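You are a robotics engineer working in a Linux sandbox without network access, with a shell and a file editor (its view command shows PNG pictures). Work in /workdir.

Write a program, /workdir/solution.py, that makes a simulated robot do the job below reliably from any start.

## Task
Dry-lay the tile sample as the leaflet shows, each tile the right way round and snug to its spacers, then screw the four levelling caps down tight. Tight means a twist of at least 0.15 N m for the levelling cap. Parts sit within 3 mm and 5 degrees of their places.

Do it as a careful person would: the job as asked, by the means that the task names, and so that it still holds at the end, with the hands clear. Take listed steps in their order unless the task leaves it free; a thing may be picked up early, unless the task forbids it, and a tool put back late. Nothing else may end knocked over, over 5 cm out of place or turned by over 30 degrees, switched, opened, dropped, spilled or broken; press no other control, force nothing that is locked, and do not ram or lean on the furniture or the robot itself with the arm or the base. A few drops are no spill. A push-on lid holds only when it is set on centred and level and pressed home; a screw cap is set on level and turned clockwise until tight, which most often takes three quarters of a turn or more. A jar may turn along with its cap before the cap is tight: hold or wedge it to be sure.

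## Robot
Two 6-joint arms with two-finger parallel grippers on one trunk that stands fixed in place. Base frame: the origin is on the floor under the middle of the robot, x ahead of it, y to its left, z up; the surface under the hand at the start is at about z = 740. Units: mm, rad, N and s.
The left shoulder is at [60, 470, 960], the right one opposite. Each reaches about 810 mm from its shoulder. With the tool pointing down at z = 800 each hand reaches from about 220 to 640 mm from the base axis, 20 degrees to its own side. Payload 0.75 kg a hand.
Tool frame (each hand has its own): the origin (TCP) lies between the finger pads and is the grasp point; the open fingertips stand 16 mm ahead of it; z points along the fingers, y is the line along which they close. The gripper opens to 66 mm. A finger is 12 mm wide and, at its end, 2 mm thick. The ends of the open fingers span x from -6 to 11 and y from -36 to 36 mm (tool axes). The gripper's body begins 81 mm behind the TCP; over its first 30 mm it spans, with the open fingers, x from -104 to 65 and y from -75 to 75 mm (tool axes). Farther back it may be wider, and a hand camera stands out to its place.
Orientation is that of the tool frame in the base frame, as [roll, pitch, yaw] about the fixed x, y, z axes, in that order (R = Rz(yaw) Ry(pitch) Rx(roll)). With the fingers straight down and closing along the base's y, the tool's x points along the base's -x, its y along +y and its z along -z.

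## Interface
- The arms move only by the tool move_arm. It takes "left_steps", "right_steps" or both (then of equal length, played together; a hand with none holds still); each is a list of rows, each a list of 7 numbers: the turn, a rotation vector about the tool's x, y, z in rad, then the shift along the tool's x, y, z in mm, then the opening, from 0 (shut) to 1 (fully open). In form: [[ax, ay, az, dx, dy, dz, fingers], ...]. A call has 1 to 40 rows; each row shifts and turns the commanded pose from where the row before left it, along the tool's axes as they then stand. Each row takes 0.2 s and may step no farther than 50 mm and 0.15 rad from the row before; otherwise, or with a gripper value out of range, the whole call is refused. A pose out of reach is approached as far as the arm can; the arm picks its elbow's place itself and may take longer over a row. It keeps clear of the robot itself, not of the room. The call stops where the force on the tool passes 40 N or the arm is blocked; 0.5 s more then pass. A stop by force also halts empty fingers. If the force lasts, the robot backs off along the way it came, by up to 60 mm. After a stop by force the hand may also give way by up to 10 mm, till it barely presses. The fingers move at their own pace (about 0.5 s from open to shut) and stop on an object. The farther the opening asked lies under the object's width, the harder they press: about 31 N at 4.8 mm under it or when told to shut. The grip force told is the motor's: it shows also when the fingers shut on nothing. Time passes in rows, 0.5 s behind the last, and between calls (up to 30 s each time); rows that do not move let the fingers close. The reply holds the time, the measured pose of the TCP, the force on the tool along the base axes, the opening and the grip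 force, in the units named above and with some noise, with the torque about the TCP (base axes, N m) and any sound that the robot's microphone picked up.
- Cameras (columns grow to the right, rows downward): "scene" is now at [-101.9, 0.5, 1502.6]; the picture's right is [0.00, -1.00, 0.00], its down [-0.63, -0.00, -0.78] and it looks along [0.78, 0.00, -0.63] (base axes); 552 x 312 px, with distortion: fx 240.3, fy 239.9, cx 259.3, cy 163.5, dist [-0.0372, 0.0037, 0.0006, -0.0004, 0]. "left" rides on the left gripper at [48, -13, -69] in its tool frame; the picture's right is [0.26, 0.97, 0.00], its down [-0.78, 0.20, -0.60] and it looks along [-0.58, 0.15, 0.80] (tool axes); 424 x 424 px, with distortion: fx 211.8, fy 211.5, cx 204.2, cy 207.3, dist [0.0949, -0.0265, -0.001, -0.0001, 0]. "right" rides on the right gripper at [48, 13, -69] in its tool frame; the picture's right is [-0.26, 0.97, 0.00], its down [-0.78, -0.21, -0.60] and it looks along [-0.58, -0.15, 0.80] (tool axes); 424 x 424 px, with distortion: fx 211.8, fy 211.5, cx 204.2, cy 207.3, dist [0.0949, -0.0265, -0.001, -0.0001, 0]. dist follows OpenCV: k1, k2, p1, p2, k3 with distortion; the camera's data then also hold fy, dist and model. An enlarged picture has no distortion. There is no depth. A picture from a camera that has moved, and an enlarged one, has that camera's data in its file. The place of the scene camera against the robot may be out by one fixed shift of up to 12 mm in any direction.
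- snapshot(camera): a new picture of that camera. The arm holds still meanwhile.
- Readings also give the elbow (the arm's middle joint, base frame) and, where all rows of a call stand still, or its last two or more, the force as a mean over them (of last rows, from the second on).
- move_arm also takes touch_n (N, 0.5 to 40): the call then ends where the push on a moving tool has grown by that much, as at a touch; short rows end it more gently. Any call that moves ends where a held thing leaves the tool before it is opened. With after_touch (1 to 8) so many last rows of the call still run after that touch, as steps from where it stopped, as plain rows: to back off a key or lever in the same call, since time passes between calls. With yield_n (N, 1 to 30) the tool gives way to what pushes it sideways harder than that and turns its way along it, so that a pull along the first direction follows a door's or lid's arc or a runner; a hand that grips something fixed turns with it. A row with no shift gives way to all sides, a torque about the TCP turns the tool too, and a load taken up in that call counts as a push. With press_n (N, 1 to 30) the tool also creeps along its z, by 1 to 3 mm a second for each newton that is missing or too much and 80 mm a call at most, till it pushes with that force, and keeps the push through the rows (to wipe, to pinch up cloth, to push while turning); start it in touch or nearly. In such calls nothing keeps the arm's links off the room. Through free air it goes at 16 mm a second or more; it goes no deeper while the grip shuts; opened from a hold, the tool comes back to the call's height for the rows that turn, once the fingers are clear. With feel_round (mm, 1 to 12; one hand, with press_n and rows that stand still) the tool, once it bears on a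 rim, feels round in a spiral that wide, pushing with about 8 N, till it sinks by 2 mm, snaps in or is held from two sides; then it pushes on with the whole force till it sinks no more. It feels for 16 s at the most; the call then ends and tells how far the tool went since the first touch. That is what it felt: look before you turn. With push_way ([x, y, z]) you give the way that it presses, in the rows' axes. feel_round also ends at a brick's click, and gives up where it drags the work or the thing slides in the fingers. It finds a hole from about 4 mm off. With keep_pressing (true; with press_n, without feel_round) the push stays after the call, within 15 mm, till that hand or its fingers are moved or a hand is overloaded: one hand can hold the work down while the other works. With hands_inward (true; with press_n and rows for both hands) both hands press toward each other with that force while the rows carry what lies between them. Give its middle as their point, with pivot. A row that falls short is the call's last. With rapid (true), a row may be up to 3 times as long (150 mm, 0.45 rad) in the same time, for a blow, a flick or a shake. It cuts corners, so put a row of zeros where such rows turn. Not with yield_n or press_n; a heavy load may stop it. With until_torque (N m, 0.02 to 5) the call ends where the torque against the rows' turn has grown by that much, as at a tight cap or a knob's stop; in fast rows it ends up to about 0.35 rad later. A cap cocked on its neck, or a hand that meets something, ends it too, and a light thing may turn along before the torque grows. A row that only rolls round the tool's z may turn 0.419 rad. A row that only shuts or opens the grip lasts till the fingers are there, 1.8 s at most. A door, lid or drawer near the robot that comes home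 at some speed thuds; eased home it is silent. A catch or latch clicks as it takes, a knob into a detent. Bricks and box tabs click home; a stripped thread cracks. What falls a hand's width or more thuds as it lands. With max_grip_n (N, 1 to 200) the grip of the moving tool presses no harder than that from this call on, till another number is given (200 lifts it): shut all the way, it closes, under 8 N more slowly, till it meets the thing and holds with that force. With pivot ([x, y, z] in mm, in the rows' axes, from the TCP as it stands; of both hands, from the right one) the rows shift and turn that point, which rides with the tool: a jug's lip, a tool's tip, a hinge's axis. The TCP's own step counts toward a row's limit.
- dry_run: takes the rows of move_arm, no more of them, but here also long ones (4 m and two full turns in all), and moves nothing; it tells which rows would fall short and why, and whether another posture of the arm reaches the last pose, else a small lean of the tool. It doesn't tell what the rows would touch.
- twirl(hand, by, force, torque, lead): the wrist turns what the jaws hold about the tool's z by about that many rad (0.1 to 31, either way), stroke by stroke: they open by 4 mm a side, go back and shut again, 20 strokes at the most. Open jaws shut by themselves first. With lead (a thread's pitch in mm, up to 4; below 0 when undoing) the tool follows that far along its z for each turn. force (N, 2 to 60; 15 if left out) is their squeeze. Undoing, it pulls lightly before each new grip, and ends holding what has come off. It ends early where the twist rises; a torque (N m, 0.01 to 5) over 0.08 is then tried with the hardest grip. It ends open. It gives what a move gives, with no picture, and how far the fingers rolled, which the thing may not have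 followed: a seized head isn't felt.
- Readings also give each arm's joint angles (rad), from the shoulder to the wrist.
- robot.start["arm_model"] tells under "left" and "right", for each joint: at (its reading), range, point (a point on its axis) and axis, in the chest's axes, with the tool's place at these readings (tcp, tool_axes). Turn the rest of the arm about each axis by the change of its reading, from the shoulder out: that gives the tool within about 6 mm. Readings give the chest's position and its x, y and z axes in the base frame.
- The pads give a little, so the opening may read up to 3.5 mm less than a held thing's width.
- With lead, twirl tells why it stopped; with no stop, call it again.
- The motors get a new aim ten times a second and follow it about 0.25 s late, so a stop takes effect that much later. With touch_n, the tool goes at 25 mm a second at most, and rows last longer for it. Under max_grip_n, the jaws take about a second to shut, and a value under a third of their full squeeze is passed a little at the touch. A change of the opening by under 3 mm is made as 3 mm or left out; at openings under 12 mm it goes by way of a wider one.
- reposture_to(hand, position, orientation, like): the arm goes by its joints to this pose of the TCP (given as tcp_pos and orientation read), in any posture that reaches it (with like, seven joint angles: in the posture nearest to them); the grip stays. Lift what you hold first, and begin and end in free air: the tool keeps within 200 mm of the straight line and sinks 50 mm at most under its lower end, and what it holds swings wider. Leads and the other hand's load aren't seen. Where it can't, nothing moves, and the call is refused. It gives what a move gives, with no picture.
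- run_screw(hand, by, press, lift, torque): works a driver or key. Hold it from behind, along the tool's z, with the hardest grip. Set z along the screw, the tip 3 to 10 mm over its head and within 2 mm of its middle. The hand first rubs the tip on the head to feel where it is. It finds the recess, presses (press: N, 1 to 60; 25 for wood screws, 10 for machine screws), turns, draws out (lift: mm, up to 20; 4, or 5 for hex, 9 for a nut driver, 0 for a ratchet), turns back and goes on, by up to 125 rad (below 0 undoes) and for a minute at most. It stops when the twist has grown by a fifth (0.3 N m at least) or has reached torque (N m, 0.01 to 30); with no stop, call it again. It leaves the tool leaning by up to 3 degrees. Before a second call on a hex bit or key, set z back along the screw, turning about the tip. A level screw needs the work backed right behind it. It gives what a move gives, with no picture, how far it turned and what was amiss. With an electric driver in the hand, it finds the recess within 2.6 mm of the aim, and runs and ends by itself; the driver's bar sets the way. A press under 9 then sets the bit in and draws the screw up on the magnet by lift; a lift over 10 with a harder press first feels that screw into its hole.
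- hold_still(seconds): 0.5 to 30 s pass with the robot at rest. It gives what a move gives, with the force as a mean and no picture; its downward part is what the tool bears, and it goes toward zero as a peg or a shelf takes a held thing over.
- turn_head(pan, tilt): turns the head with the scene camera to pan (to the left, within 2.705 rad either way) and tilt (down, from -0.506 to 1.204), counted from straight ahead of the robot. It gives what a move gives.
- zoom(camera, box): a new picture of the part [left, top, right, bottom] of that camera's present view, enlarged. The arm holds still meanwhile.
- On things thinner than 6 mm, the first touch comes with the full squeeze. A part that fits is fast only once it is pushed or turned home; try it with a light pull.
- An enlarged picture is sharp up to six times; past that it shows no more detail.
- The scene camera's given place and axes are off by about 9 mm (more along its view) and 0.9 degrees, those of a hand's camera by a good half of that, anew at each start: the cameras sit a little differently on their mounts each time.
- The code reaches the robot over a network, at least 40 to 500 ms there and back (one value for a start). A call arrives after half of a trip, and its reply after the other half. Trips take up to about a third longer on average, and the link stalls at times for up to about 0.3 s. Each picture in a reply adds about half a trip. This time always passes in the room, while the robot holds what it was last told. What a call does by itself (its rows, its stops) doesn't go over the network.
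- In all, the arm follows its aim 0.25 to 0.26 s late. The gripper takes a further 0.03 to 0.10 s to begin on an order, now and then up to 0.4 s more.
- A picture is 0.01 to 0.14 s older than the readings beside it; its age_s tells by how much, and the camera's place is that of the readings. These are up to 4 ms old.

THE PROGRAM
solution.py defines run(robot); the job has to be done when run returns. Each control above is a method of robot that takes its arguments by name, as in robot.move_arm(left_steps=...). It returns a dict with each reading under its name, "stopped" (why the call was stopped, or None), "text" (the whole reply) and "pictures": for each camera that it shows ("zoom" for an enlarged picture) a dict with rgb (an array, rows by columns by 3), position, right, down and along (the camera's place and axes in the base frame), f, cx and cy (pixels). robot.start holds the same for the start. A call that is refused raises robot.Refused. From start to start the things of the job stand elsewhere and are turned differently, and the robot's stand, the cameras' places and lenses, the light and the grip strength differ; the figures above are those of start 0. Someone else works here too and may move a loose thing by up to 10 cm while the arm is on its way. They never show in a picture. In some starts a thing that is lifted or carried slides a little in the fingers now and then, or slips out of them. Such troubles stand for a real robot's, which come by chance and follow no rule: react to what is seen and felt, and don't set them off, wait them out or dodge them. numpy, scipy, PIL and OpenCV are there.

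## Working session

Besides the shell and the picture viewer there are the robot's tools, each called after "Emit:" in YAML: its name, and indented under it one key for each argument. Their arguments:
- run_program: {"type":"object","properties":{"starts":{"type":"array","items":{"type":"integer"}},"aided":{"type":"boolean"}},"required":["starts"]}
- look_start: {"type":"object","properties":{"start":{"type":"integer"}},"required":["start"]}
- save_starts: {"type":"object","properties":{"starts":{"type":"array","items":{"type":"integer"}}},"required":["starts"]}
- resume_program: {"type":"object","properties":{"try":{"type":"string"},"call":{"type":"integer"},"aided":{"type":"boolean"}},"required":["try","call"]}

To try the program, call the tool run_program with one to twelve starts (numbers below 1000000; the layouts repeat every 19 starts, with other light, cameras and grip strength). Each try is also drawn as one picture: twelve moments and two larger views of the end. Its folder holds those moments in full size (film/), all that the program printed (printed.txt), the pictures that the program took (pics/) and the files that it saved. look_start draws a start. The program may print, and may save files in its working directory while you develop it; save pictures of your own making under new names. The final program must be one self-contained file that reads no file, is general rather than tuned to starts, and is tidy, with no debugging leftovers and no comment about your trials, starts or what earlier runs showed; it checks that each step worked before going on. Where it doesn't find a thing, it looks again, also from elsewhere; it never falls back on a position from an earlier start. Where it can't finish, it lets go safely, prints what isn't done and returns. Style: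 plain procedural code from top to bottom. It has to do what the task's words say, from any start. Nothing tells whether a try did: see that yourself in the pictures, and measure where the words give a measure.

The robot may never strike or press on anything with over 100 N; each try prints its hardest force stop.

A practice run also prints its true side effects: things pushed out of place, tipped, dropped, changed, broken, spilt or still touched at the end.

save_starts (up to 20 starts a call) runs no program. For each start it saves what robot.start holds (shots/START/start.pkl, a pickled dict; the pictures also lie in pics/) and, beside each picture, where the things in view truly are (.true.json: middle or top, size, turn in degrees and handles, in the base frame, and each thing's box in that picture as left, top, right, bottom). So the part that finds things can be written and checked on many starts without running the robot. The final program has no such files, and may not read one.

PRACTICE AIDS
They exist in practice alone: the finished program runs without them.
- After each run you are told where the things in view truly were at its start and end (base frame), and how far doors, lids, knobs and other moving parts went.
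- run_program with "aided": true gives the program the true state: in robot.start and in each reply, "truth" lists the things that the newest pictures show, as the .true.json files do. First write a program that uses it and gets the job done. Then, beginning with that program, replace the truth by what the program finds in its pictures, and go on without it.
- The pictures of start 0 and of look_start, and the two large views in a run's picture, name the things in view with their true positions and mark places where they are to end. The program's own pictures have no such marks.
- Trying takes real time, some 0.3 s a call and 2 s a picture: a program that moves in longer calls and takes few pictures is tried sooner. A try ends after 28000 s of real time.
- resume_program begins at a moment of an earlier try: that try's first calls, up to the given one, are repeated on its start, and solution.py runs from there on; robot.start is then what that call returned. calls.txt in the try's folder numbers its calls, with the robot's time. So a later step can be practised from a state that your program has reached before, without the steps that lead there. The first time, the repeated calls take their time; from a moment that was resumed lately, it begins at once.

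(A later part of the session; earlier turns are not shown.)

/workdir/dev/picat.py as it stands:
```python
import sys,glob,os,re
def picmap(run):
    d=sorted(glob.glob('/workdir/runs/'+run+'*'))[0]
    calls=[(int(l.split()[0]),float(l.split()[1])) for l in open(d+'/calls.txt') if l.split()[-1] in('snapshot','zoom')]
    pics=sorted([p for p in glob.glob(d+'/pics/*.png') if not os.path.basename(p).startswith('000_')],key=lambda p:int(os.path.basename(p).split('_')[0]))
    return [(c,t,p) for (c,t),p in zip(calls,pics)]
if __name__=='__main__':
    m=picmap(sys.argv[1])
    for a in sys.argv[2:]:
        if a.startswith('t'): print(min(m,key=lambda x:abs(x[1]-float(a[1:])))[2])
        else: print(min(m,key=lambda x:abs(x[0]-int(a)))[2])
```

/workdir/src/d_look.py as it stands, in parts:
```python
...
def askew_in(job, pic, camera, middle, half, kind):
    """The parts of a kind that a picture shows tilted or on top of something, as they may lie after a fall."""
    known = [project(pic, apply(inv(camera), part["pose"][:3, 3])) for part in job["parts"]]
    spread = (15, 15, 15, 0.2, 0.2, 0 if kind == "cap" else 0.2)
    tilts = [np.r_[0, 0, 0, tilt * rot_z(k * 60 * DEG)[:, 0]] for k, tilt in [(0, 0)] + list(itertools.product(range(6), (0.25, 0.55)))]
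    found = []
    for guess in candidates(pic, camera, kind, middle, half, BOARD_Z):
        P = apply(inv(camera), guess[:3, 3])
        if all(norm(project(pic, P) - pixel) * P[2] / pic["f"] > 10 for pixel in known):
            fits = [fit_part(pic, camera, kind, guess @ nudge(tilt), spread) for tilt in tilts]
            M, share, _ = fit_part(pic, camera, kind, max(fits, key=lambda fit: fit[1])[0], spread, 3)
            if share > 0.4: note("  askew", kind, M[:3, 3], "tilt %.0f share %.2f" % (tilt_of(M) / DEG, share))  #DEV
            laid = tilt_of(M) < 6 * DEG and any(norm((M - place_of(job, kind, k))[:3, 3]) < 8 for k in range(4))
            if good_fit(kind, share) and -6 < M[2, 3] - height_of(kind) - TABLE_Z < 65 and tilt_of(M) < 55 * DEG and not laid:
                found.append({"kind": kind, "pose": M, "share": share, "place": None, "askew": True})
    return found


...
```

```bash
cd /workdir && for s in 7 11 12; do echo == $s; grep -E "^(DROPPED|TRUTH|Trying|Giving|plan tidy|Not done|All eight|Trace|.*Error|stopped)|ASKEW|  askew|^survey [A-Z]{1,11} " runs/043_start$s/printed.txt | grep -v "on purpose" | sed 's/  */ /g; s/ min share [0-9.]*//; s/ [ec][0-3]([^)]*)//g' | cut -c1-120; done
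```

```text
== 7
DROPPED edge [578.16 -53.06 799.81]
DROPPED edge [474.31 83.34 780.78]
DROPPED edge [ 514.28 -150.23 778.59]
DROPPED corner [ 558.38 -288.77 781. ]
DROPPED cap [ 622.47 -238.78 793.65]
DROPPED cap [549.72 -52.11 817.92]
 askew corner [556.5 -81.94 780.76] tilt 38 share 0.40
 askew corner [497.21 97.22 768.97] tilt 13 share 0.10
 askew corner [607.97 100.24 790.48] tilt 66 share 0.21
 askew corner [ 542.17 -148.28 774.46] tilt 77 share 0.23
 askew corner [551.86 99.8 783.12] tilt 56 share 0.16
 askew corner [407.52 107.25 747.3 ] tilt 61 share 0.08
 askew corner [466.11 96.96 769.29] tilt 8 share 0.10
 askew corner [575.37 -84.25 766.93] tilt 28 share 0.42
 askew corner [ 536.65 -142.33 768.74] tilt 38 share 0.13
 askew corner [ 605.04 -121.7 778.92] tilt 21 share 0.28
 askew corner [ 525.17 -143.31 782.79] tilt 41 share 0.14
 askew corner [ 490.21 -141.99 773.86] tilt 25 share 0.13
 askew corner [ 619.33 -203.67 765.85] tilt 17 share 0.23
 askew corner [ 314.96 -296.21 766.88] tilt 31 share 0.02
 askew corner [ 474.03 -143.55 783.06] tilt 41 share 0.13
 askew corner [449.48 100.27 786.77] tilt 69 share 0.19
 askew corner [591.62 100.68 774.16] tilt 61 share 0.22
 askew corner [500.39 99.93 789.48] tilt 69 share 0.20
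 askew corner [530.67 100.16 789.39] tilt 67 share 0.19
 askew corner [544.42 98.03 775.43] tilt 39 share 0.12
 askew corner [638.29 153.53 765.1 ] tilt 57 share 0.16
 askew corner [577.52 37.86 769.16] tilt 1 share 0.91
 askew corner [642.81 198.32 765.05] tilt 51 share 0.25
 askew corner [575.67 -84.74 766.9 ] tilt 24 share 0.47
 askew corner [ 544.77 -142.26 774.23] tilt 51 share 0.14
 askew corner [ 531.46 -143.58 787.81] tilt 64 share 0.25
 askew corner [ 585.85 -124.26 762.12] tilt 54 share 0.22
 askew corner [ 496.1 -143.73 782.85] tilt 53 share 0.18
 askew corner [ 459.17 -145.54 785.41] tilt 73 share 0.23
 askew corner [ 580.16 -143.42 785.84] tilt 64 share 0.25
 askew corner [570.46 -16.3 769.04] tilt 9 share 0.29
 askew corner [438.06 99.74 773.93] tilt 56 share 0.16
 askew corner [577.28 38.03 769.88] tilt 0 share 0.90
 askew corner [589.88 98.41 772.89] tilt 43 share 0.17
 askew corner [518.92 98.83 776.61] tilt 53 share 0.16
 askew corner [554.78 99.52 782.45] tilt 49 share 0.14
 askew corner [482.28 97.28 772.13] tilt 27 share 0.12
 askew corner [547.62 22.92 764.57] tilt 47 share 0.37
 askew corner [599.85 53.43 771.07] tilt 17 share 0.25
 askew corner [571.35 -85.62 769.68] tilt 24 share 0.43
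 askew corner [ 550.01 -145.65 781.05] tilt 69 share 0.22
 askew corner [ 598.82 -122.55 782.28] tilt 48 share 0.29
 askew corner [ 504.46 -142.69 778.51] tilt 35 share 0.12
 askew corner [451.83 -61.35 767.92] tilt 27 share 0.18
 askew corner [600.26 -71.86 770.81] tilt 25 share 0.20
 askew corner [ 613.88 -203.94 770.98] tilt 54 share 0.26
 askew corner [ 635.26 -254.43 772.33] tilt 39 share 0.22
 askew corner [507.73 99.84 778.59] tilt 52 share 0.14
 askew corner [604.92 99.97 785.12] tilt 62 share 0.18
 askew corner [547.7 99.49 782.85] tilt 53 share 0.17
 askew corner [452.65 10.33 767.84] tilt 58 share 0.20
 askew corner [574.15 99.36 781.55] tilt 50 share 0.17
 askew corner [645.9 154.87 768.48] tilt 53 share 0.24
 askew corner [576.67 37.73 769.96] tilt 0 share 0.90
 askew corner [648.4 201.13 768.91] tilt 32 share 0.21
survey EEEEKKKKCCC
Trying anew: its place is out of reach.
 askew corner [556.75 -81.96 780.51] tilt 38 share 0.40
 askew corner [604.02 99.01 785.05] tilt 60 share 0.15
 askew corner [553.34 99.93 782.73] tilt 55 share 0.15
 askew corner [507.21 97.76 775.82] tilt 39 share 0.11
 askew corner [ 556.29 -144.77 789.22] tilt 73 share 0.21
 askew corner [463.15 96.84 769.91] tilt 8 share 0.10
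 askew corner [ 503.34 -142.77 777.72] tilt 36 share 0.10
 askew corner [574.52 -86.44 766.65] tilt 20 share 0.42
 askew corner [ 536.65 -142.35 768.69] tilt 38 share 0.13
 askew corner [ 603.86 -121.95 779.96] tilt 54 share 0.31
 askew corner [ 526.14 -143.12 783.78] tilt 42 share 0.14
 askew corner [ 495.45 -143.61 778.82] tilt 40 share 0.16
 askew corner [ 611.59 -203.41 769.87] tilt 54 share 0.27
 askew corner [ 474.13 -143.52 783.07] tilt 41 share 0.13
 askew corner [ 315.48 -294.91 767.47] tilt 31 share 0.02
 askew corner [450.96 100.25 786.71] tilt 71 share 0.21
 askew corner [587.63 99.48 772.26] tilt 47 share 0.16
 askew corner [486.45 100.19 788.85] tilt 72 share 0.22
 askew corner [544.3 98.04 775.34] tilt 39 share 0.12
 askew corner [508.87 99.44 779.23] tilt 51 share 0.14
 askew corner [640.65 153.38 766.38] tilt 55 share 0.20
 askew corner [577.43 37.84 769.26] tilt 1 share 0.91
 askew corner [546.39 22.97 765.7 ] tilt 48 share 0.38
 askew corner [576.62 -82.37 767.32] tilt 33 share 0.43
 askew corner [ 532.09 -143.77 765.7 ] tilt 40 share 0.14
 askew corner [ 532.51 -143.55 788.92] tilt 65 share 0.25
 askew corner [ 600.56 -124.09 776.69] tilt 51 share 0.30
 askew corner [ 496.4 -143.4 782.09] tilt 48 share 0.15
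 askew corner [ 472.24 -143.56 783.92] tilt 54 share 0.16
 askew corner [ 444.83 -145.96 783.26] tilt 73 share 0.23
 askew corner [571.74 -14.57 770.75] tilt 34 share 0.25
 askew corner [434.13 97.13 771.87] tilt 27 share 0.12
 askew corner [578.42 38.12 768.61] tilt 1 share 0.90
 askew corner [482.72 97.49 770.77] tilt 26 share 0.12
 askew corner [577.8 99.59 781.36] tilt 48 share 0.16
 askew corner [512.86 97.58 771.29] tilt 28 share 0.13
 askew corner [550.28 99.39 781.45] tilt 48 share 0.14
 askew corner [593.76 98.41 772.61] tilt 42 share 0.18
 askew corner [547.98 22.89 764.11] tilt 47 share 0.38
 askew corner [555.43 -81.83 781.83] tilt 38 share 0.44
 askew corner [ 549.97 -145.66 781.01] tilt 69 share 0.22
 askew corner [ 605.28 -121.93 778.61] tilt 56 share 0.34
 askew corner [ 522.99 -143.87 781.23] tilt 41 share 0.13
 askew corner [454.94 -65.88 770.9 ] tilt 57 share 0.37
 askew corner [ 495.35 -143.72 779.06] tilt 38 share 0.14
 askew corner [603.51 -73.57 773.77] tilt 51 share 0.27
 askew corner [ 611.59 -203.46 769.69] tilt 54 share 0.27
 askew corner [508.2 99.82 779.04] tilt 52 share 0.14
 askew corner [606.38 100.5 787.16] tilt 64 share 0.19
 askew corner [547.62 99.48 782.74] tilt 53 share 0.17
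 askew corner [452.66 10.37 767.84] tilt 58 share 0.20
 askew corner [640.21 153.24 766.03] tilt 55 share 0.17
 askew corner [573.92 99.41 781.35] tilt 50 share 0.15
 askew corner [576.52 37.7 770.15] tilt 0 share 0.90
 askew corner [642.17 198.12 764.05] tilt 52 share 0.23
survey EEEEKKKKCCC
Trying anew: its place is out of reach.
 askew corner [556.69 -81.87 780.62] tilt 37 share 0.40
 askew corner [507.76 97.73 776.42] tilt 40 share 0.11
 askew corner [542.3 97.67 773.09] tilt 16 share 0.10
 askew corner [611.15 101.33 792.01] tilt 70 share 0.18
 askew corner [ 552.94 -145.56 786.57] tilt 72 share 0.20
 askew corner [413. 103.84 750.24] tilt 61 share 0.13
 askew corner [464.57 96.89 769.72] tilt 8 share 0.10
 askew corner [575.1 -86.39 766.18] tilt 19 share 0.44
 askew corner [ 536.7 -142.33 768.66] tilt 38 share 0.13
 askew corner [ 602.98 -121.84 780.61] tilt 54 share 0.31
 askew corner [ 502.31 -144.47 778.49] tilt 42 share 0.17
 askew corner [ 485.52 -146.64 787.81] tilt 37 share 0.10
 askew corner [ 618.47 -203.75 762.37] tilt 23 share 0.24
 askew corner [ 319.02 -296.1 770.09] tilt 0 share 0.02
 askew corner [ 630.18 -253.03 777.47] tilt 23 share 0.26
 askew corner [449.22 100.16 786.47] tilt 69 share 0.19
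 askew corner [588.3 98.94 771.82] tilt 42 share 0.16
 askew corner [498.97 99.91 789.59] tilt 69 share 0.20
 askew corner [542.42 97.97 775.44] tilt 39 share 0.12
 askew corner [527.04 99.99 787.71] tilt 65 share 0.18
 askew corner [561.62 97.4 769.69] tilt 16 share 0.11
 askew corner [577.49 37.83 769.21] tilt 1 share 0.91
 askew corner [638.39 153.57 765.07] tilt 57 share 0.15
 askew corner [575.7 -85.12 766.58] tilt 23 share 0.44
 askew corner [ 541.78 -141.58 773.18] tilt 49 share 0.12
 askew corner [ 530.27 -143.26 791.68] tilt 70 share 0.24
 askew corner [ 597.63 -123.99 778.56] tilt 47 share 0.30
 askew corner [ 494.81 -141.99 781.3 ] tilt 42 share 0.12
 askew corner [ 460.33 -145.78 784.39] tilt 74 share 0.23
 askew corner [ 577.32 -143.19 785.37] tilt 63 share 0.27
 askew corner [572.03 -14.47 771.11] tilt 35 share 0.25
 askew corner [436.88 98.71 773.77] tilt 52 share 0.15
 askew corner [577.4 38.04 769.76] tilt 0 share 0.90
 askew corner [513.61 99.48 782.23] tilt 51 share 0.16
 askew corner [577.76 99.43 781.15] tilt 47 share 0.15
 askew corner [550.13 99.35 781.22] tilt 48 share 0.14
 askew corner [467.58 97.29 771.63] tilt 27 share 0.13
 askew corner [593.11 98.46 771.91] tilt 40 share 0.17
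 askew corner [548.71 35.05 768.1 ] tilt 52 share 0.29
 askew corner [571.87 -85.16 769.65] tilt 24 share 0.44
 askew corner [ 604.2 -121.34 780.62] tilt 58 share 0.29
 askew corner [ 539.85 -143.4 771.44] tilt 33 share 0.12
 askew corner [ 522.14 -143.73 780.14] tilt 39 share 0.12
 askew corner [454.96 -65.95 770.93] tilt 57 share 0.37
 askew corner [ 495.43 -143.91 779.35] tilt 41 share 0.15
 askew corner [597.47 -72.15 770.66] tilt 21 share 0.27
 askew corner [ 613.74 -203.87 770.33] tilt 54 share 0.28
 askew corner [605.22 99.64 785.17] tilt 61 share 0.17
 askew corner [508.01 99.84 778.86] tilt 52 share 0.14
 askew corner [528.49 97.86 771.81] tilt 24 share 0.11
 askew corner [452.64 10.33 767.83] tilt 58 share 0.20
 askew corner [573.92 99.4 781.37] tilt 50 share 0.16
 askew corner [648.9 152.79 763.14] tilt 10 share 0.25
 askew corner [576.68 37.74 769.94] tilt 0 share 0.90
 askew corner [642.05 198.06 764.52] tilt 52 share 0.23
survey EEEEKKKKCCC
Trying anew: its place is out of reach.
 askew corner [556.63 -81.94 780.66] tilt 38 share 0.40
 askew corner [604.16 99.25 785.31] tilt 60 share 0.15
 askew corner [509.02 97.46 767.6 ] tilt 9 share 0.10
 askew corner [ 554.84 -144.82 789.3 ] tilt 74 share 0.23
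 askew corner [543.72 97.84 772.11] tilt 15 share 0.10
 askew corner [435.75 97.72 769.5 ] tilt 31 share 0.10
 askew corner [489.84 100. 782.55] tilt 60 share 0.15
 askew corner [575.35 -82.77 768.12] tilt 32 share 0.44
 askew corner [ 559.5 -143.53 791.6 ] tilt 70 share 0.24
 askew corner [ 602.81 -121.78 780.96] tilt 53 share 0.33
 askew corner [ 526.14 -143.12 783.78] tilt 42 share 0.14
 askew corner [ 495.45 -143.57 778.87] tilt 40 share 0.16
 askew corner [ 618.75 -203.55 763.07] tilt 18 share 0.23
 askew corner [ 471.83 -143.85 781.52] tilt 49 share 0.16
 askew corner [ 630.3 -252.64 778.95] tilt 24 share 0.29
 askew corner [588.35 98.83 772.07] tilt 42 share 0.16
 askew corner [451.15 100.27 786.86] tilt 71 share 0.22
 askew corner [500.5 99.96 791.18] tilt 71 share 0.21
 askew corner [529.86 100.2 788.72] tilt 67 share 0.19
 askew corner [544.76 97.94 775.72] tilt 39 share 0.12
 askew corner [640.59 153.37 766.66] tilt 56 share 0.22
 askew corner [577.53 37.85 769.16] tilt 1 share 0.91
 askew corner [544.94 14.88 763.73] tilt 50 share 0.38
 askew corner [573.75 -83.24 769.78] tilt 28 share 0.44
 askew corner [ 541.33 -141.77 772.77] tilt 49 share 0.12
 askew corner [ 597.69 -124.49 776.73] tilt 48 share 0.29
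 askew corner [ 530.93 -143.6 789.43] tilt 65 share 0.23
 askew corner [ 489.04 -142.19 775.63] tilt 27 share 0.12
 askew corner [586.28 -79.69 758.64] tilt 54 share 0.35
 askew corner [ 460.45 -145.83 784.54] tilt 74 share 0.23
 askew corner [ 582.04 -142.62 790.15] tilt 66 share 0.31
 askew corner [426.95 97.95 766.93] tilt 31 share 0.13
 askew corner [514.18 99.27 782.89] tilt 51 share 0.15
 askew corner [578.5 38.12 768.52] tilt 1 share 0.90
 askew corner [472.65 97.68 769.22] tilt 27 share 0.12
 askew corner [549.41 99.57 780.58] tilt 49 share 0.16
 askew corner [578.57 99.6 782.07] tilt 49 share 0.16
 askew corner [598.28 100.42 775.2 ] tilt 58 share 0.21
 askew corner [546.69 22.91 765.47] tilt 47 share 0.40
 askew corner [572.93 -83.69 769.81] tilt 29 share 0.37
 askew corner [ 550.04 -145.63 781.07] tilt 69 share 0.22
 askew corner [ 603.64 -121.55 780.35] tilt 57 share 0.34
 askew corner [ 523.42 -143.82 781.65] tilt 41 share 0.12
 askew corner [455.76 -67.49 771.77] tilt 57 share 0.37
 askew corner [ 495.54 -143.86 779.35] tilt 41 share 0.15
 askew corner [603.36 -73.56 773.76] tilt 51 share 0.27
 askew corner [ 615.85 -204.68 769.81] tilt 54 share 0.24
 askew corner [503.64 98.06 774.61] tilt 40 share 0.12
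 askew corner [596.22 99.3 776.35] tilt 69 share 0.19
 askew corner [552.73 99.63 780.06] tilt 52 share 0.16
 askew corner [452.67 10.39 767.85] tilt 58 share 0.20
 askew corner [576.42 37.69 770.26] tilt 0 share 0.91
 askew corner [640.28 153.3 766. ] tilt 55 share 0.19
 askew corner [641.91 198.1 764.24] tilt 52 share 0.24
 askew corner [546.28 22.65 765.22] tilt 47 share 0.38
survey EEEEKKKKCCC
Giving up: stuck.
Not done: laying the far right corner tile, tightening the near left cap, tightening the near right cap, tightening the 
== 11
DROPPED edge [519.93 31.39 809.78]
DROPPED edge [503.8 240.53 780.8 ]
DROPPED edge [535.23 173.88 781.74]
 askew edge [525.83 -75.63 765.38] tilt 51 share 0.21
 askew edge [525.55 -8.94 766.29] tilt 52 share 0.23
 askew edge [500.05 -77.12 768.79] tilt 5 share 0.11
 askew edge [492.65 51.3 771.43] tilt 33 share 0.14
 askew edge [499.27 -10.74 768.53] tilt 39 share 0.17
 askew edge [473.16 -34.32 766.73] tilt 53 share 0.31
 askew edge [475.32 -49.55 770.69] tilt 36 share 0.20
 askew edge [529. -78.65 765.91] tilt 27 share 0.22
 askew edge [500.41 -71.49 773.02] tilt 33 share 0.15
 askew edge [476.95 -32.69 768.66] tilt 41 share 0.21
 askew edge [477.03 -51.11 768.36] tilt 40 share 0.26
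 askew edge [ 459.07 -445.19 761.27] tilt 50 share 0.35
 askew edge [ 812.5 -197.63 765.62] tilt 39 share 0.28
 askew edge [ 514.07 -369.71 764.74] tilt 14 share 0.19
 askew edge [509.48 216.74 766.07] tilt 19 share 1.00
 askew edge [528.01 -4.04 766.66] tilt 50 share 0.20
 askew edge [492.28 57.42 770.21] tilt 19 share 0.21
 askew edge [494.62 -11.2 769.02] tilt 27 share 0.19
 askew edge [475.69 -71.69 767.72] tilt 43 share 0.27
 askew edge [537.58 230.1 764.62] tilt 51 share 0.29
 askew edge [476.49 -29.68 768.97] tilt 41 share 0.22
survey EEEEKKKKCCCC ASKEW edge [509. 217. 766.] 19
TRUTH edge tile [460.0, 106.0, 762.0] 3
TRUTH edge tile [486.0, 227.0, 757.0] 19
plan tidy edge cost 2.1 left [406.62 168.4 ]
DROPPED edge [499.42 41.85 808.07]
 askew edge [515.41 53.55 769.14] tilt 20 share 0.24
 askew edge [528.23 -78.94 765.82] tilt 29 share 0.15
 askew edge [525.46 -8.79 766.31] tilt 51 share 0.22
 askew edge [500.02 -77.11 768.85] tilt 5 share 0.12
 askew edge [492.99 42.78 771.57] tilt 5 share 0.23
 askew edge [494.45 -9.86 770.01] tilt 31 share 0.17
 askew edge [473.26 -14.29 768.29] tilt 48 share 0.21
 askew edge [526.39 -76.78 763.98] tilt 43 share 0.19
 askew edge [501.89 -73.47 770.93] tilt 33 share 0.19
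 askew edge [475.98 -22.54 765.32] tilt 48 share 0.19
 askew edge [476.74 -47.61 770.6 ] tilt 36 share 0.20
 askew edge [ 459.23 -445.27 761.13] tilt 50 share 0.35
 askew edge [ 812.11 -197.46 765.86] tilt 37 share 0.31
< truncated lines 280-285 >
... share 0.20
 askew edge [477.19 -32.37 774.32] tilt 35 share 0.37
 askew edge [472.45 539.61 771.18] tilt 15 share 0.30
 askew edge [526.29 -76.05 764.42] tilt 31 share 0.19
 askew edge [498.76 -76.84 770.14] tilt 18 share 0.19
 askew edge [477.46 -35.64 769.03] tilt 39 share 0.21
 askew edge [477.26 -49.58 769.54] tilt 37 share 0.23
 askew edge [ 461.12 -446.26 761.19] tilt 41 share 0.35
 askew edge [ 514.25 -367.84 764.89] tilt 25 share 0.23
 askew edge [ 232.74 -243.32 772.28] tilt 72 share 0.17
 askew edge [512.07 62.01 765.52] tilt 12 share 0.24
 askew edge [527.26 -7.53 763.18] tilt 43 share 0.19
 askew edge [496.27 42.28 768.65] tilt 27 share 0.25
 askew edge [498.85 -9.46 764.78] tilt 23 share 0.19
 askew edge [477.01 -72. 766.87] tilt 41 share 0.22
 askew edge [232.03 495.26 771.81] tilt 9 share 0.11
 askew edge [478.42 -31.33 774.9 ] tilt 30 share 0.34
 askew edge [525.9 -75.12 765.16] tilt 47 share 0.20
 askew edge [500.05 -76.36 769.17] tilt 17 share 0.18
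 askew edge [479.94 -22.32 770.55] tilt 33 share 0.22
 askew edge [473.06 -70.38 767.78] tilt 47 share 0.21
 askew edge [ 812.77 -196.73 765.77] tilt 25 share 0.31
 askew edge [ 513.41 -370.22 764.59] tilt 15 share 0.20
 askew edge [ 761.85 -155.31 769.46] tilt 20 share 0.25
 askew edge [513.42 60.02 764.75] tilt 15 share 0.27
 askew edge [525.58 -7.6 765.78] tilt 31 share 0.16
 askew edge [495.39 44.02 768.31] tilt 5 share 0.23
 askew edge [499.7 -10.38 770.33] tilt 27 share 0.17
 askew edge [479.45 -64.35 770.05] tilt 34 share 0.22
 askew edge [476.18 -13.33 767.49] tilt 41 share 0.21
 askew edge [726.25 106.74 768.28] tilt 9 share 0.58
survey EEEKKKKCCCC
TRUTH edge tile [460.0, 106.0, 762.0] 4
TRUTH edge tile [453.0, 89.0, 777.0] 4
Trying anew: the tile does not lie as expected.
 askew edge [515.02 53.18 768.92] tilt 21 share 0.24
 askew edge [528.33 -79.87 765.86] tilt 28 share 0.16
 askew edge [525.36 -8.82 766.41] tilt 52 share 0.23
 askew edge [500.15 -74.45 771.6 ] tilt 21 share 0.15
 askew edge [491.33 50.59 771.89] tilt 2 share 0.23
 askew edge [498.78 -10.01 768.68] tilt 23 share 0.16
 askew edge [474.12 -13.38 768.9 ] tilt 45 share 0.18
 askew edge [526.49 -74.37 765.72] tilt 44 share 0.24
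 askew edge [501.27 -72.22 771.67] tilt 23 share 0.16
 askew edge [476.96 -34.66 768.71] tilt 41 share 0.22
 askew edge [477.19 -50.2 768.6 ] tilt 39 share 0.24
 askew edge [ 459.23 -445.35 760.93] tilt 50 share 0.33
 askew edge [ 514.11 -366.85 765.27] tilt 20 share 0.23
 askew edge [ 811.86 -197.94 765.62] tilt 39 share 0.28
 askew edge [515.95 52.91 768.35] tilt 19 share 0.25
 askew edge [525.91 -9.26 766.2 ] tilt 49 share 0.23
 askew edge [491.63 51.51 771.46] tilt 8 share 0.25
 askew edge [496.41 -10. 766.12] tilt 20 share 0.20
 askew edge [476.17 -71.82 767.14] tilt 41 share 0.27
 askew edge [476.07 -32.12 769.46] tilt 41 share 0.25
 askew edge [473.13 540.26 771.1 ] tilt 16 share 0.30
 askew edge [529.5 -80.46 764.22] tilt 28 share 0.16
 askew edge [498.82 -75.98 771.15] tilt 17 share 0.19
 askew edge [481.13 -22.39 770.37] tilt 31 share 0.26
 askew edge [477.31 -49.81 769.49] tilt 37 share 0.22
 askew edge [ 460.88 -445.94 762.3 ] tilt 36 share 0.36
 askew edge [ 514.51 -368.39 764.4 ] tilt 19 share 0.26
 askew edge [ 232.25 -243.38 772.16] tilt 71 share 0.17
 askew edge [517.51 51.34 768.71] tilt 25 share 0.21
 askew edge [527.31 -7.56 763.18] tilt 43 share 0.19
 askew edge [495.6 42.31 769.21] tilt 28 share 0.24
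 askew edge [498.12 -9.68 765.75] tilt 24 share 0.17
 askew edge [476.67 -71.39 767.51] tilt 42 share 0.20
 askew edge [233.37 495.26 770.09] tilt 14 share 0.20
 askew edge [477.65 -31.99 774.53] tilt 35 share 0.38
 askew edge [525.66 -75.03 765.4 ] tilt 50 share 0.23
 askew edge [500.35 -75.66 769.15] tilt 21 share 0.19
 askew edge [477.38 -12.92 767.51] tilt 40 share 0.24
 askew edge [476.04 -53.66 768.03] tilt 42 share 0.19
 askew edge [ 813.45 -195.4 766.19] tilt 22 share 0.31
 askew edge [ 513.75 -369.59 764.47] tilt 15 share 0.19
 askew edge [ 762.42 -153.87 770.53] tilt 35 share 0.26
 askew edge [520.8 46.86 768.5 ] tilt 11 share 0.17
 askew edge [528.19 -4.7 766.15] tilt 47 share 0.20
 askew edge [492.28 50.52 770.04] tilt 11 share 0.25
 askew edge [500.18 -10.37 769.77] tilt 28 share 0.19
 askew edge [479.55 -64.23 769.71] tilt 35 share 0.24
 askew edge [474.29 -13.21 766.83] tilt 47 share 0.21
 askew edge [726.54 106.78 768.02] tilt 8 share 0.59
survey EEEKKKKCCCC
TRUTH edge tile [460.0, 105.0, 762.0] 4
TRUTH edge tile [452.0, 88.0, 777.0] 4
Trying anew: the tile does not lie as expected.
 askew edge [515.17 52.87 768.74] tilt 20 share 0.24
 askew edge [525.99 -77.28 764.4 ] tilt 41 share 0.18
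 askew edge [525.16 -8.94 766.58] tilt 51 share 0.23
 askew edge [499.77 -74.89 771.18] tilt 19 share 0.13
 askew edge [496.77 41.02 766.92] tilt 21 share 0.26
 askew edge [495.75 -9.88 768.5 ] tilt 33 share 0.19
 askew edge [472.9 -33.6 775.27] tilt 34 share 0.31
 askew edge [527.66 -76.34 765.67] tilt 34 share 0.24
 askew edge [500.63 -71.55 772.82] tilt 32 share 0.14
 askew edge [476.85 -30.78 768.41] tilt 41 share 0.26
 askew edge [477.09 -51.43 768.23] tilt 40 share 0.25
 askew edge [ 459.12 -445.14 761.37] tilt 50 share 0.34
 askew edge [ 810.93 -201.39 765.48] tilt 52 share 0.26
 askew edge [ 761.54 -157.35 768.75] tilt 28 share 0.32
 askew edge [512.7 59.16 765.71] tilt 15 share 0.30
 askew edge [525.59 -8.95 766.65] tilt 43 share 0.22
 askew edge [492.16 51.24 770.54] tilt 8 share 0.24
 askew edge [495.93 -9.96 766.26] tilt 19 share 0.18
 askew edge [479.42 -65.18 769.7 ] tilt 34 share 0.25
 askew edge [476.01 -33.78 770.3 ] tilt 45 share 0.24
 askew edge [470.7 537.96 766.71] tilt 31 share 0.25
 askew edge [526.74 -78.64 763.95] tilt 30 share 0.19
 askew edge [498.57 -76.79 770.58] tilt 15 share 0.20
 askew edge [477.5 -49.36 769.36] tilt 37 share 0.22
 askew edge [477.25 -35.18 769.17] tilt 39 share 0.23
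 askew edge [ 460.94 -446.21 759.18] tilt 50 share 0.40
 askew edge [ 514. -370.9 764.3] tilt 14 share 0.23
 askew edge [ 230.55 -245.93 771.48] tilt 43 share 0.22
 askew edge [512.24 60.44 765.62] tilt 13 share 0.27
 askew edge [533.49 -9. 767.7 ] tilt 20 share 0.20
 askew edge [492.07 50.45 771.13] tilt 5 share 0.24
 askew edge [498.5 -9.7 765.33] tilt 23 share 0.17
 askew edge [477.22 -70.5 767.79] tilt 38 share 0.22
 askew edge [231.95 494.92 771.07] tilt 10 share 0.16
 askew edge [477.48 -32.13 768.54] tilt 41 share 0.28
 askew edge [525.72 -77.54 764.2 ] tilt 40 share 0.18
 askew edge [502.19 -75.54 766.93] tilt 54 share 0.18
 askew edge [480.15 -22.32 770.45] tilt 33 share 0.21
 askew edge [475.54 -50.87 769.88] tilt 37 share 0.21
 askew edge [ 812.6 -196.33 766.06] tilt 26 share 0.31
 askew edge [ 759.59 -159.49 767.39] tilt 25 share 0.26
 askew edge [ 513.97 -369.31 764.37] tilt 15 share 0.19
 askew edge [515.85 53.89 766.62] tilt 26 share 0.23
 askew edge [525.66 -7.58 765.87] tilt 29 share 0.17
 askew edge [495.26 50.99 767.02] tilt 43 share 0.29
 askew edge [499.08 -9.36 770.53] tilt 9 share 0.15
 askew edge [479.73 -63.93 769.57] tilt 34 share 0.22
 askew edge [473.88 -13.19 766.39] tilt 49 share 0.21
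 askew edge [727.42 106.9 767.22] tilt 8 share 0.59
survey EEEKKKKCCCC
TRUTH edge tile [460.0, 105.0, 762.0] 4
TRUTH edge tile [452.0, 88.0, 777.0] 4
Trying anew: the tile does not lie as expected.
 askew edge [515.11 54.01 765.13] tilt 35 share 0.29
 askew edge [525.17 -75.4 766.15] tilt 51 share 0.21
 askew edge [538.3 -24.77 773.68] tilt 44 share 0.24
 askew edge [497.3 37.47 766.43] tilt 21 share 0.22
 askew edge [500.52 -72.67 772.66] tilt 26 share 0.17
 askew edge [500.18 -10.75 771.29] tilt 11 share 0.12
 askew edge [472.36 -33.38 775.42] tilt 34 share 0.31
 askew edge [526.74 -74.88 765.91] tilt 39 share 0.21
 askew edge [500.43 -72. 772.95] tilt 31 share 0.17
 askew edge [477.26 -50.87 768.31] tilt 40 share 0.26
 askew edge [476.85 -32.94 768.95] tilt 40 share 0.19
 askew edge [ 459.1 -445.16 761.2 ] tilt 50 share 0.33
 askew edge [ 812.49 -196.04 766.44] tilt 25 share 0.28
 askew edge [ 514.32 -370.51 764.2 ] tilt 14 share 0.21
 askew edge [514.95 55.94 763.78] tilt 17 share 0.26
 askew edge [529.76 -3.95 766.69] tilt 28 share 0.19
 askew edge [493.38 49.34 769.4 ] tilt 23 share 0.28
 askew edge [496.17 -9.93 766.32] tilt 21 share 0.19
 askew edge [475.03 -73.1 765.88] tilt 43 share 0.27
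 askew edge [474.43 -27.72 767.14] tilt 50 share 0.30
 askew edge [468.98 536.51 766. ] tilt 25 share 0.31
 askew edge [528.47 -77.92 764.01] tilt 31 share 0.20
 askew edge [499.91 -76.71 768.92] tilt 16 share 0.19
 askew edge [477.13 -30.62 768.19] tilt 42 share 0.27
 askew edge [475.85 -68.24 768.05] tilt 42 share 0.24
 askew edge [ 460.21 -445.26 763.22] tilt 35 share 0.32
 askew edge [ 232.43 -243.35 772.33] tilt 71 share 0.24
 askew edge [ 514.22 -367.61 764.83] tilt 26 share 0.22
 askew edge [513.15 57.12 765.04] tilt 17 share 0.27
 askew edge [526.45 -7.03 764.79] tilt 34 share 0.18
 askew edge [493.26 49.07 769.67] tilt 30 share 0.29
 askew edge [498.74 -9.48 765.08] tilt 24 share 0.18
 askew edge [476.95 -72.06 766.96] tilt 42 share 0.22
 askew edge [232.42 494.9 770.68] tilt 15 share 0.18
 askew edge [477.09 -29.53 768.74] tilt 41 share 0.29
 askew edge [526.37 -76.97 763.75] tilt 42 share 0.19
 askew edge [501.8 -75.46 767.42] tilt 54 share 0.17
 askew edge [477.6 -12.42 766.36] tilt 42 share 0.25
 askew edge [476.12 -47.76 770.91] tilt 33 share 0.25
 askew edge [ 812.97 -196.12 765.9 ] tilt 21 share 0.31
 askew edge [ 759.63 -159.35 767.45] tilt 26 share 0.27
 askew edge [ 513.3 -369.55 764.95] tilt 14 share 0.19
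 askew edge [515.04 53.11 766.09] tilt 27 share 0.29
 askew edge [526.05 -8.98 765.6 ] tilt 31 share 0.16
 askew edge [493.14 49.55 769.23] tilt 13 share 0.25
 askew edge [495.31 -13.57 770.45] tilt 44 share 0.27
 askew edge [477.4 -69.32 769.35] tilt 36 share 0.28
 askew edge [476.77 -32.21 774.21] tilt 35 share 0.33
 askew edge [726.35 106.71 768.2 ] tilt 8 share 0.57
survey EEEKKKKCCCC
TRUTH edge tile [460.0, 106.0, 762.0] 4
TRUTH edge tile [452.0, 86.0, 777.0] 4
Giving up: stuck.
Not done: laying the left edge tile, laying the near edge tile, laying the right edge tile, laying the far left corner t
== 12
Trying anew: the edge did not get down.
stopped left stopped in row 12 (left hand): the held thing left the tool; the commanded pose is now the measured one
 askew edge [560.31 37.68 769.06] tilt 20 share 1.00
 askew edge [532.75 -87.18 770. ] tilt 33 share 0.21
 askew edge [ 534.02 -121.72 769.3 ] tilt 35 share 0.21
 askew edge [598.49 2.48 766.27] tilt 47 share 0.29
 askew edge [600.66 -53.02 768.23] tilt 46 share 0.38
 askew edge [ 600.2 -135.34 768.46] tilt 46 share 0.42
survey EEEEKKKKCCCC ASKEW edge [560. 38. 769.] 20
TRUTH edge tile [528.0, 50.0, 761.0] 20
plan tidy edge cost 0.2 left [584.12 174.35]
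Trying anew: the fingers missed the corner.
DROPPED corner [495.02 -24.08 797.73]
 askew corner [500.18 -52.88 783.23] tilt 28 share 1.00
 askew corner [ 587.5 -213.17 769.73] tilt 24 share 0.12
 askew corner [ 630.44 -214.95 784.54] tilt 46 share 0.18
 askew corner [ 568.4 -215.76 774.39] tilt 63 share 0.15
 askew corner [581.7 50.15 761.34] tilt 31 share 0.21
 askew corner [ 645.61 -214.16 769.93] tilt 21 share 0.14
 askew corner [642.91 27.41 771.54] tilt 46 share 0.15
survey EEEEKKKKCCCC ASKEW corner [500. -53. 783.] 28
TRUTH corner tile [471.0, -42.0, 773.0] 27
plan tidy corner cost 0.4 left [523.66 114.81]
DROPPED corner [507.94 16.91 788.54]
DROPPED corner [502.49 -9.87 789.13]
DROPPED corner [413.62 130.08 780.89]
DROPPED corner [493.12 -98.61 810.92]
 askew corner [ 587.5 -213.17 769.74] tilt 24 share 0.12
 askew corner [ 578.08 -213.83 786.59] tilt 47 share 0.13
 askew corner [ 619.16 -214.66 773.25] tilt 25 share 0.12
 askew corner [502.5 30.74 785.41] tilt 64 share 0.15
 askew corner [583.7 49.68 765.78] tilt 21 share 0.21
 askew corner [643.41 27.26 771.98] tilt 44 share 0.15
 askew corner [ 358.04 -367.57 768. ] tilt 0 share 0.00
 askew corner [ 602.16 -215.56 785.99] tilt 72 share 0.23
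 askew corner [ 629.24 -213.68 783.94] tilt 52 share 0.18
 askew corner [ 575.06 -213.06 784.98] tilt 41 share 0.13
 askew corner [ 646.26 -213.61 770.95] tilt 17 share 0.16
 askew corner [ 747.66 -327.71 778.19] tilt 32 share 0.26
 askew corner [ 358.04 -393.57 768. ] tilt 0 share 0.00
 askew corner [ 642.1 -372.47 776.71] tilt 32 share 0.29
 askew corner [420.63 -21.5 764.56] tilt 15 share 1.00
 askew corner [497.91 29.79 783.85] tilt 59 share 0.16
 askew corner [577.85 51.41 760.38] tilt 52 share 0.25
 askew corner [506.1 28.53 766.53] tilt 44 share 0.12
 askew corner [539.89 26.38 773.19] tilt 26 share 0.11
 askew corner [658.24 224.62 762.68] tilt 22 share 0.23
 askew corner [643.89 26.83 770.84] tilt 36 share 0.15
survey EEEEKKKKCCCC ASKEW corner [421. -21. 765.] 15
TRUTH corner tile [391.0, -8.0, 756.0] 13
plan tidy corner cost 0.3 left [523.66 114.81]
DROPPED cap [ 655.16 -249.28 789.71]
DROPPED cap [547. -60.18 824. ]
Trying anew: the cap is no longer where it was seen.
 askew cap [563.95 79.97 787. ] tilt 14 share 0.48
survey EEEEKKKKCCCC ASKEW cap [564. 80. 787.] 14
plan tidy cap cost 0.1 left [494.12 175.04]
Trying anew: the cap is no longer where it was seen.
Trying anew: the cap is no longer where it was seen.
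Trying anew: the cap is no longer where it was seen.
Trying anew: the cap is no longer where it was seen.
Trying anew: the cap is no longer where it was seen.
Trying anew: the cap is no longer where it was seen.
Trying anew: the cap is no longer where it was seen.
Trying anew: the cap is no longer where it was seen.
Trying anew: the cap is no longer where it was seen.
Trying anew: the cap is no longer where it was seen.
 askew cap [561.86 79.86 789.22] tilt 14 share 0.46
survey EEEEKKKKCCCC ASKEW cap [562. 80. 789.] 14
plan tidy cap cost 0.1 left [494.12 175.04]
Trying anew: the cap is no longer where it was seen.
 askew cap [562.44 79.93 788.59] tilt 14 share 0.46
survey EEEEKKKKCCCC ASKEW cap [562. 80. 789.] 14
plan tidy cap cost 0.1 left [494.12 175.04]
Trying anew: the cap is no longer where it was seen.
Trying anew: the cap is no longer where it was seen.
Trying anew: the cap is no longer where it was seen.
Trying anew: the cap is no longer where it was seen.
 askew cap [563.43 79.99 787.57] tilt 14 share 0.47
survey EEEEKKKKCCCC ASKEW cap [563. 80. 788.] 14
plan tidy cap cost 0.1 left [494.12 175.04]
Trying anew: the cap is no longer where it was seen.
 askew cap [563.5 79.99 787.46] tilt 14 share 0.46
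survey EEEEKKKKCCCC ASKEW cap [563. 80. 787.] 14
plan tidy cap cost 0.1 left [494.12 175.04]
Trying anew: the cap is no longer where it was seen.
 askew cap [562.47 79.94 788.52] tilt 14 share 0.48
survey EEEEKKKKCCCC ASKEW cap [562. 80. 789.] 14
plan tidy cap cost 0.1 left [494.12 175.04]
Trying anew: the cap is no longer where it was seen.
Trying anew: the cap is no longer where it was seen.
Not done: tightening the near right cap.
```

```bash
cd /workdir && sed -i 's/            note("  askew", kind/            if share > 0.4: note("  askew", kind/' src/d_look.py && f=runs/043_start12/printed.txt; grep -n -E "did not get down|missed the" $f; n=$(grep -n "edge did not get down" $f | cut -d: -f1); sed -n "$((n-12)),$((n))p" $f | cut -c1-140; n=$(grep -n "missed the corner" $f | cut -d: -f1); sed -n "$((n-9)),$((n))p" $f | cut -c1-140; python3 - <<'E'
import sys; sys.path.insert(0,'dev')
from picat import picmap
m=picmap('043_start12'); print([(t,p.split('/')[-1]) for c,t,p in m[-9:]])
E
```

```text
211:Trying anew: the edge did not get down.
311:Trying anew: the fingers missed the corner.
WORK ('edge', 2) 1
plan edge 2 cost 17.5 of 4.9 left arrives [597.85 188.64]
  travel left [597.75 185.64 791.  ] miss [-1.55 -0.86 -0.09] rows 24
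  measure edge share 1.00 [ 0.53  0.   -1.54  0.44  0.13  0.14]
  go left [597.23 185.66 762.46] miss [-1.05 -0.11  0.08]
  settled 0 [-1.05 -0.11  0.08] [-0.17  0.37 -0.16]
  go left [597.23 185.66 744.46] miss [-3.52  1.29 -2.29]
  settled 1 [ 0.83 -0.38  1.07] [-0.38 -0.35  0.48]
  go left [596.4  186.14 761.39] miss [ 0.12 -1.72  3.88]
  travel left [485.22 -88.9  772.  ] miss [ 0.46 -0.39  1.67] rows 17
  measure edge share 0.31 [-2.36  5.49 -0.38 -7.99 12.47 15.86]
  settled 0 [ 0.42 -0.02 -1.33] [-0.52  0.11  0.04]
Trying anew: the edge did not get down.
saved cycle6 at clock 508.1
WORK ('corner', 0) 1
plan corner 0 cost 66.9 of 64.4 left arrives [514.91 197.99]
  travel left [516.25 201.6  795.71] miss [-0.48  2.35  0.73] rows 28
  measure corner share 0.99 [-0.18  0.13 -1.67  0.63  0.03  0.16]
  go left [516.06 201.49 767.05] miss [ 2.26 -0.93  3.86]
  settled 3 [-0.53  0.53 -1.39] [0.1  0.36 0.  ]
  go left [516.06 201.49 749.05] miss [-1.15  1.79  0.74]
  settled 1 [ 0.03  0.08 -0.38] [-0.27 -0.04 -0.35]
Trying anew: the fingers missed the corner.
[(2327.6, '1434_zoom.png'), (2329.3, '1435_scene.png'), (2335.9, '1437_zoom.png'), (2349.1, '1446_zoom.png'), (2349.8, '1447_zoom.png'), (2351.3, '1448_zoom.png'), (2352.8, '1449_zoom.png'), (2354.3, '1450_zoom.png'), (2362.2, '1452_zoom.png')]
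```

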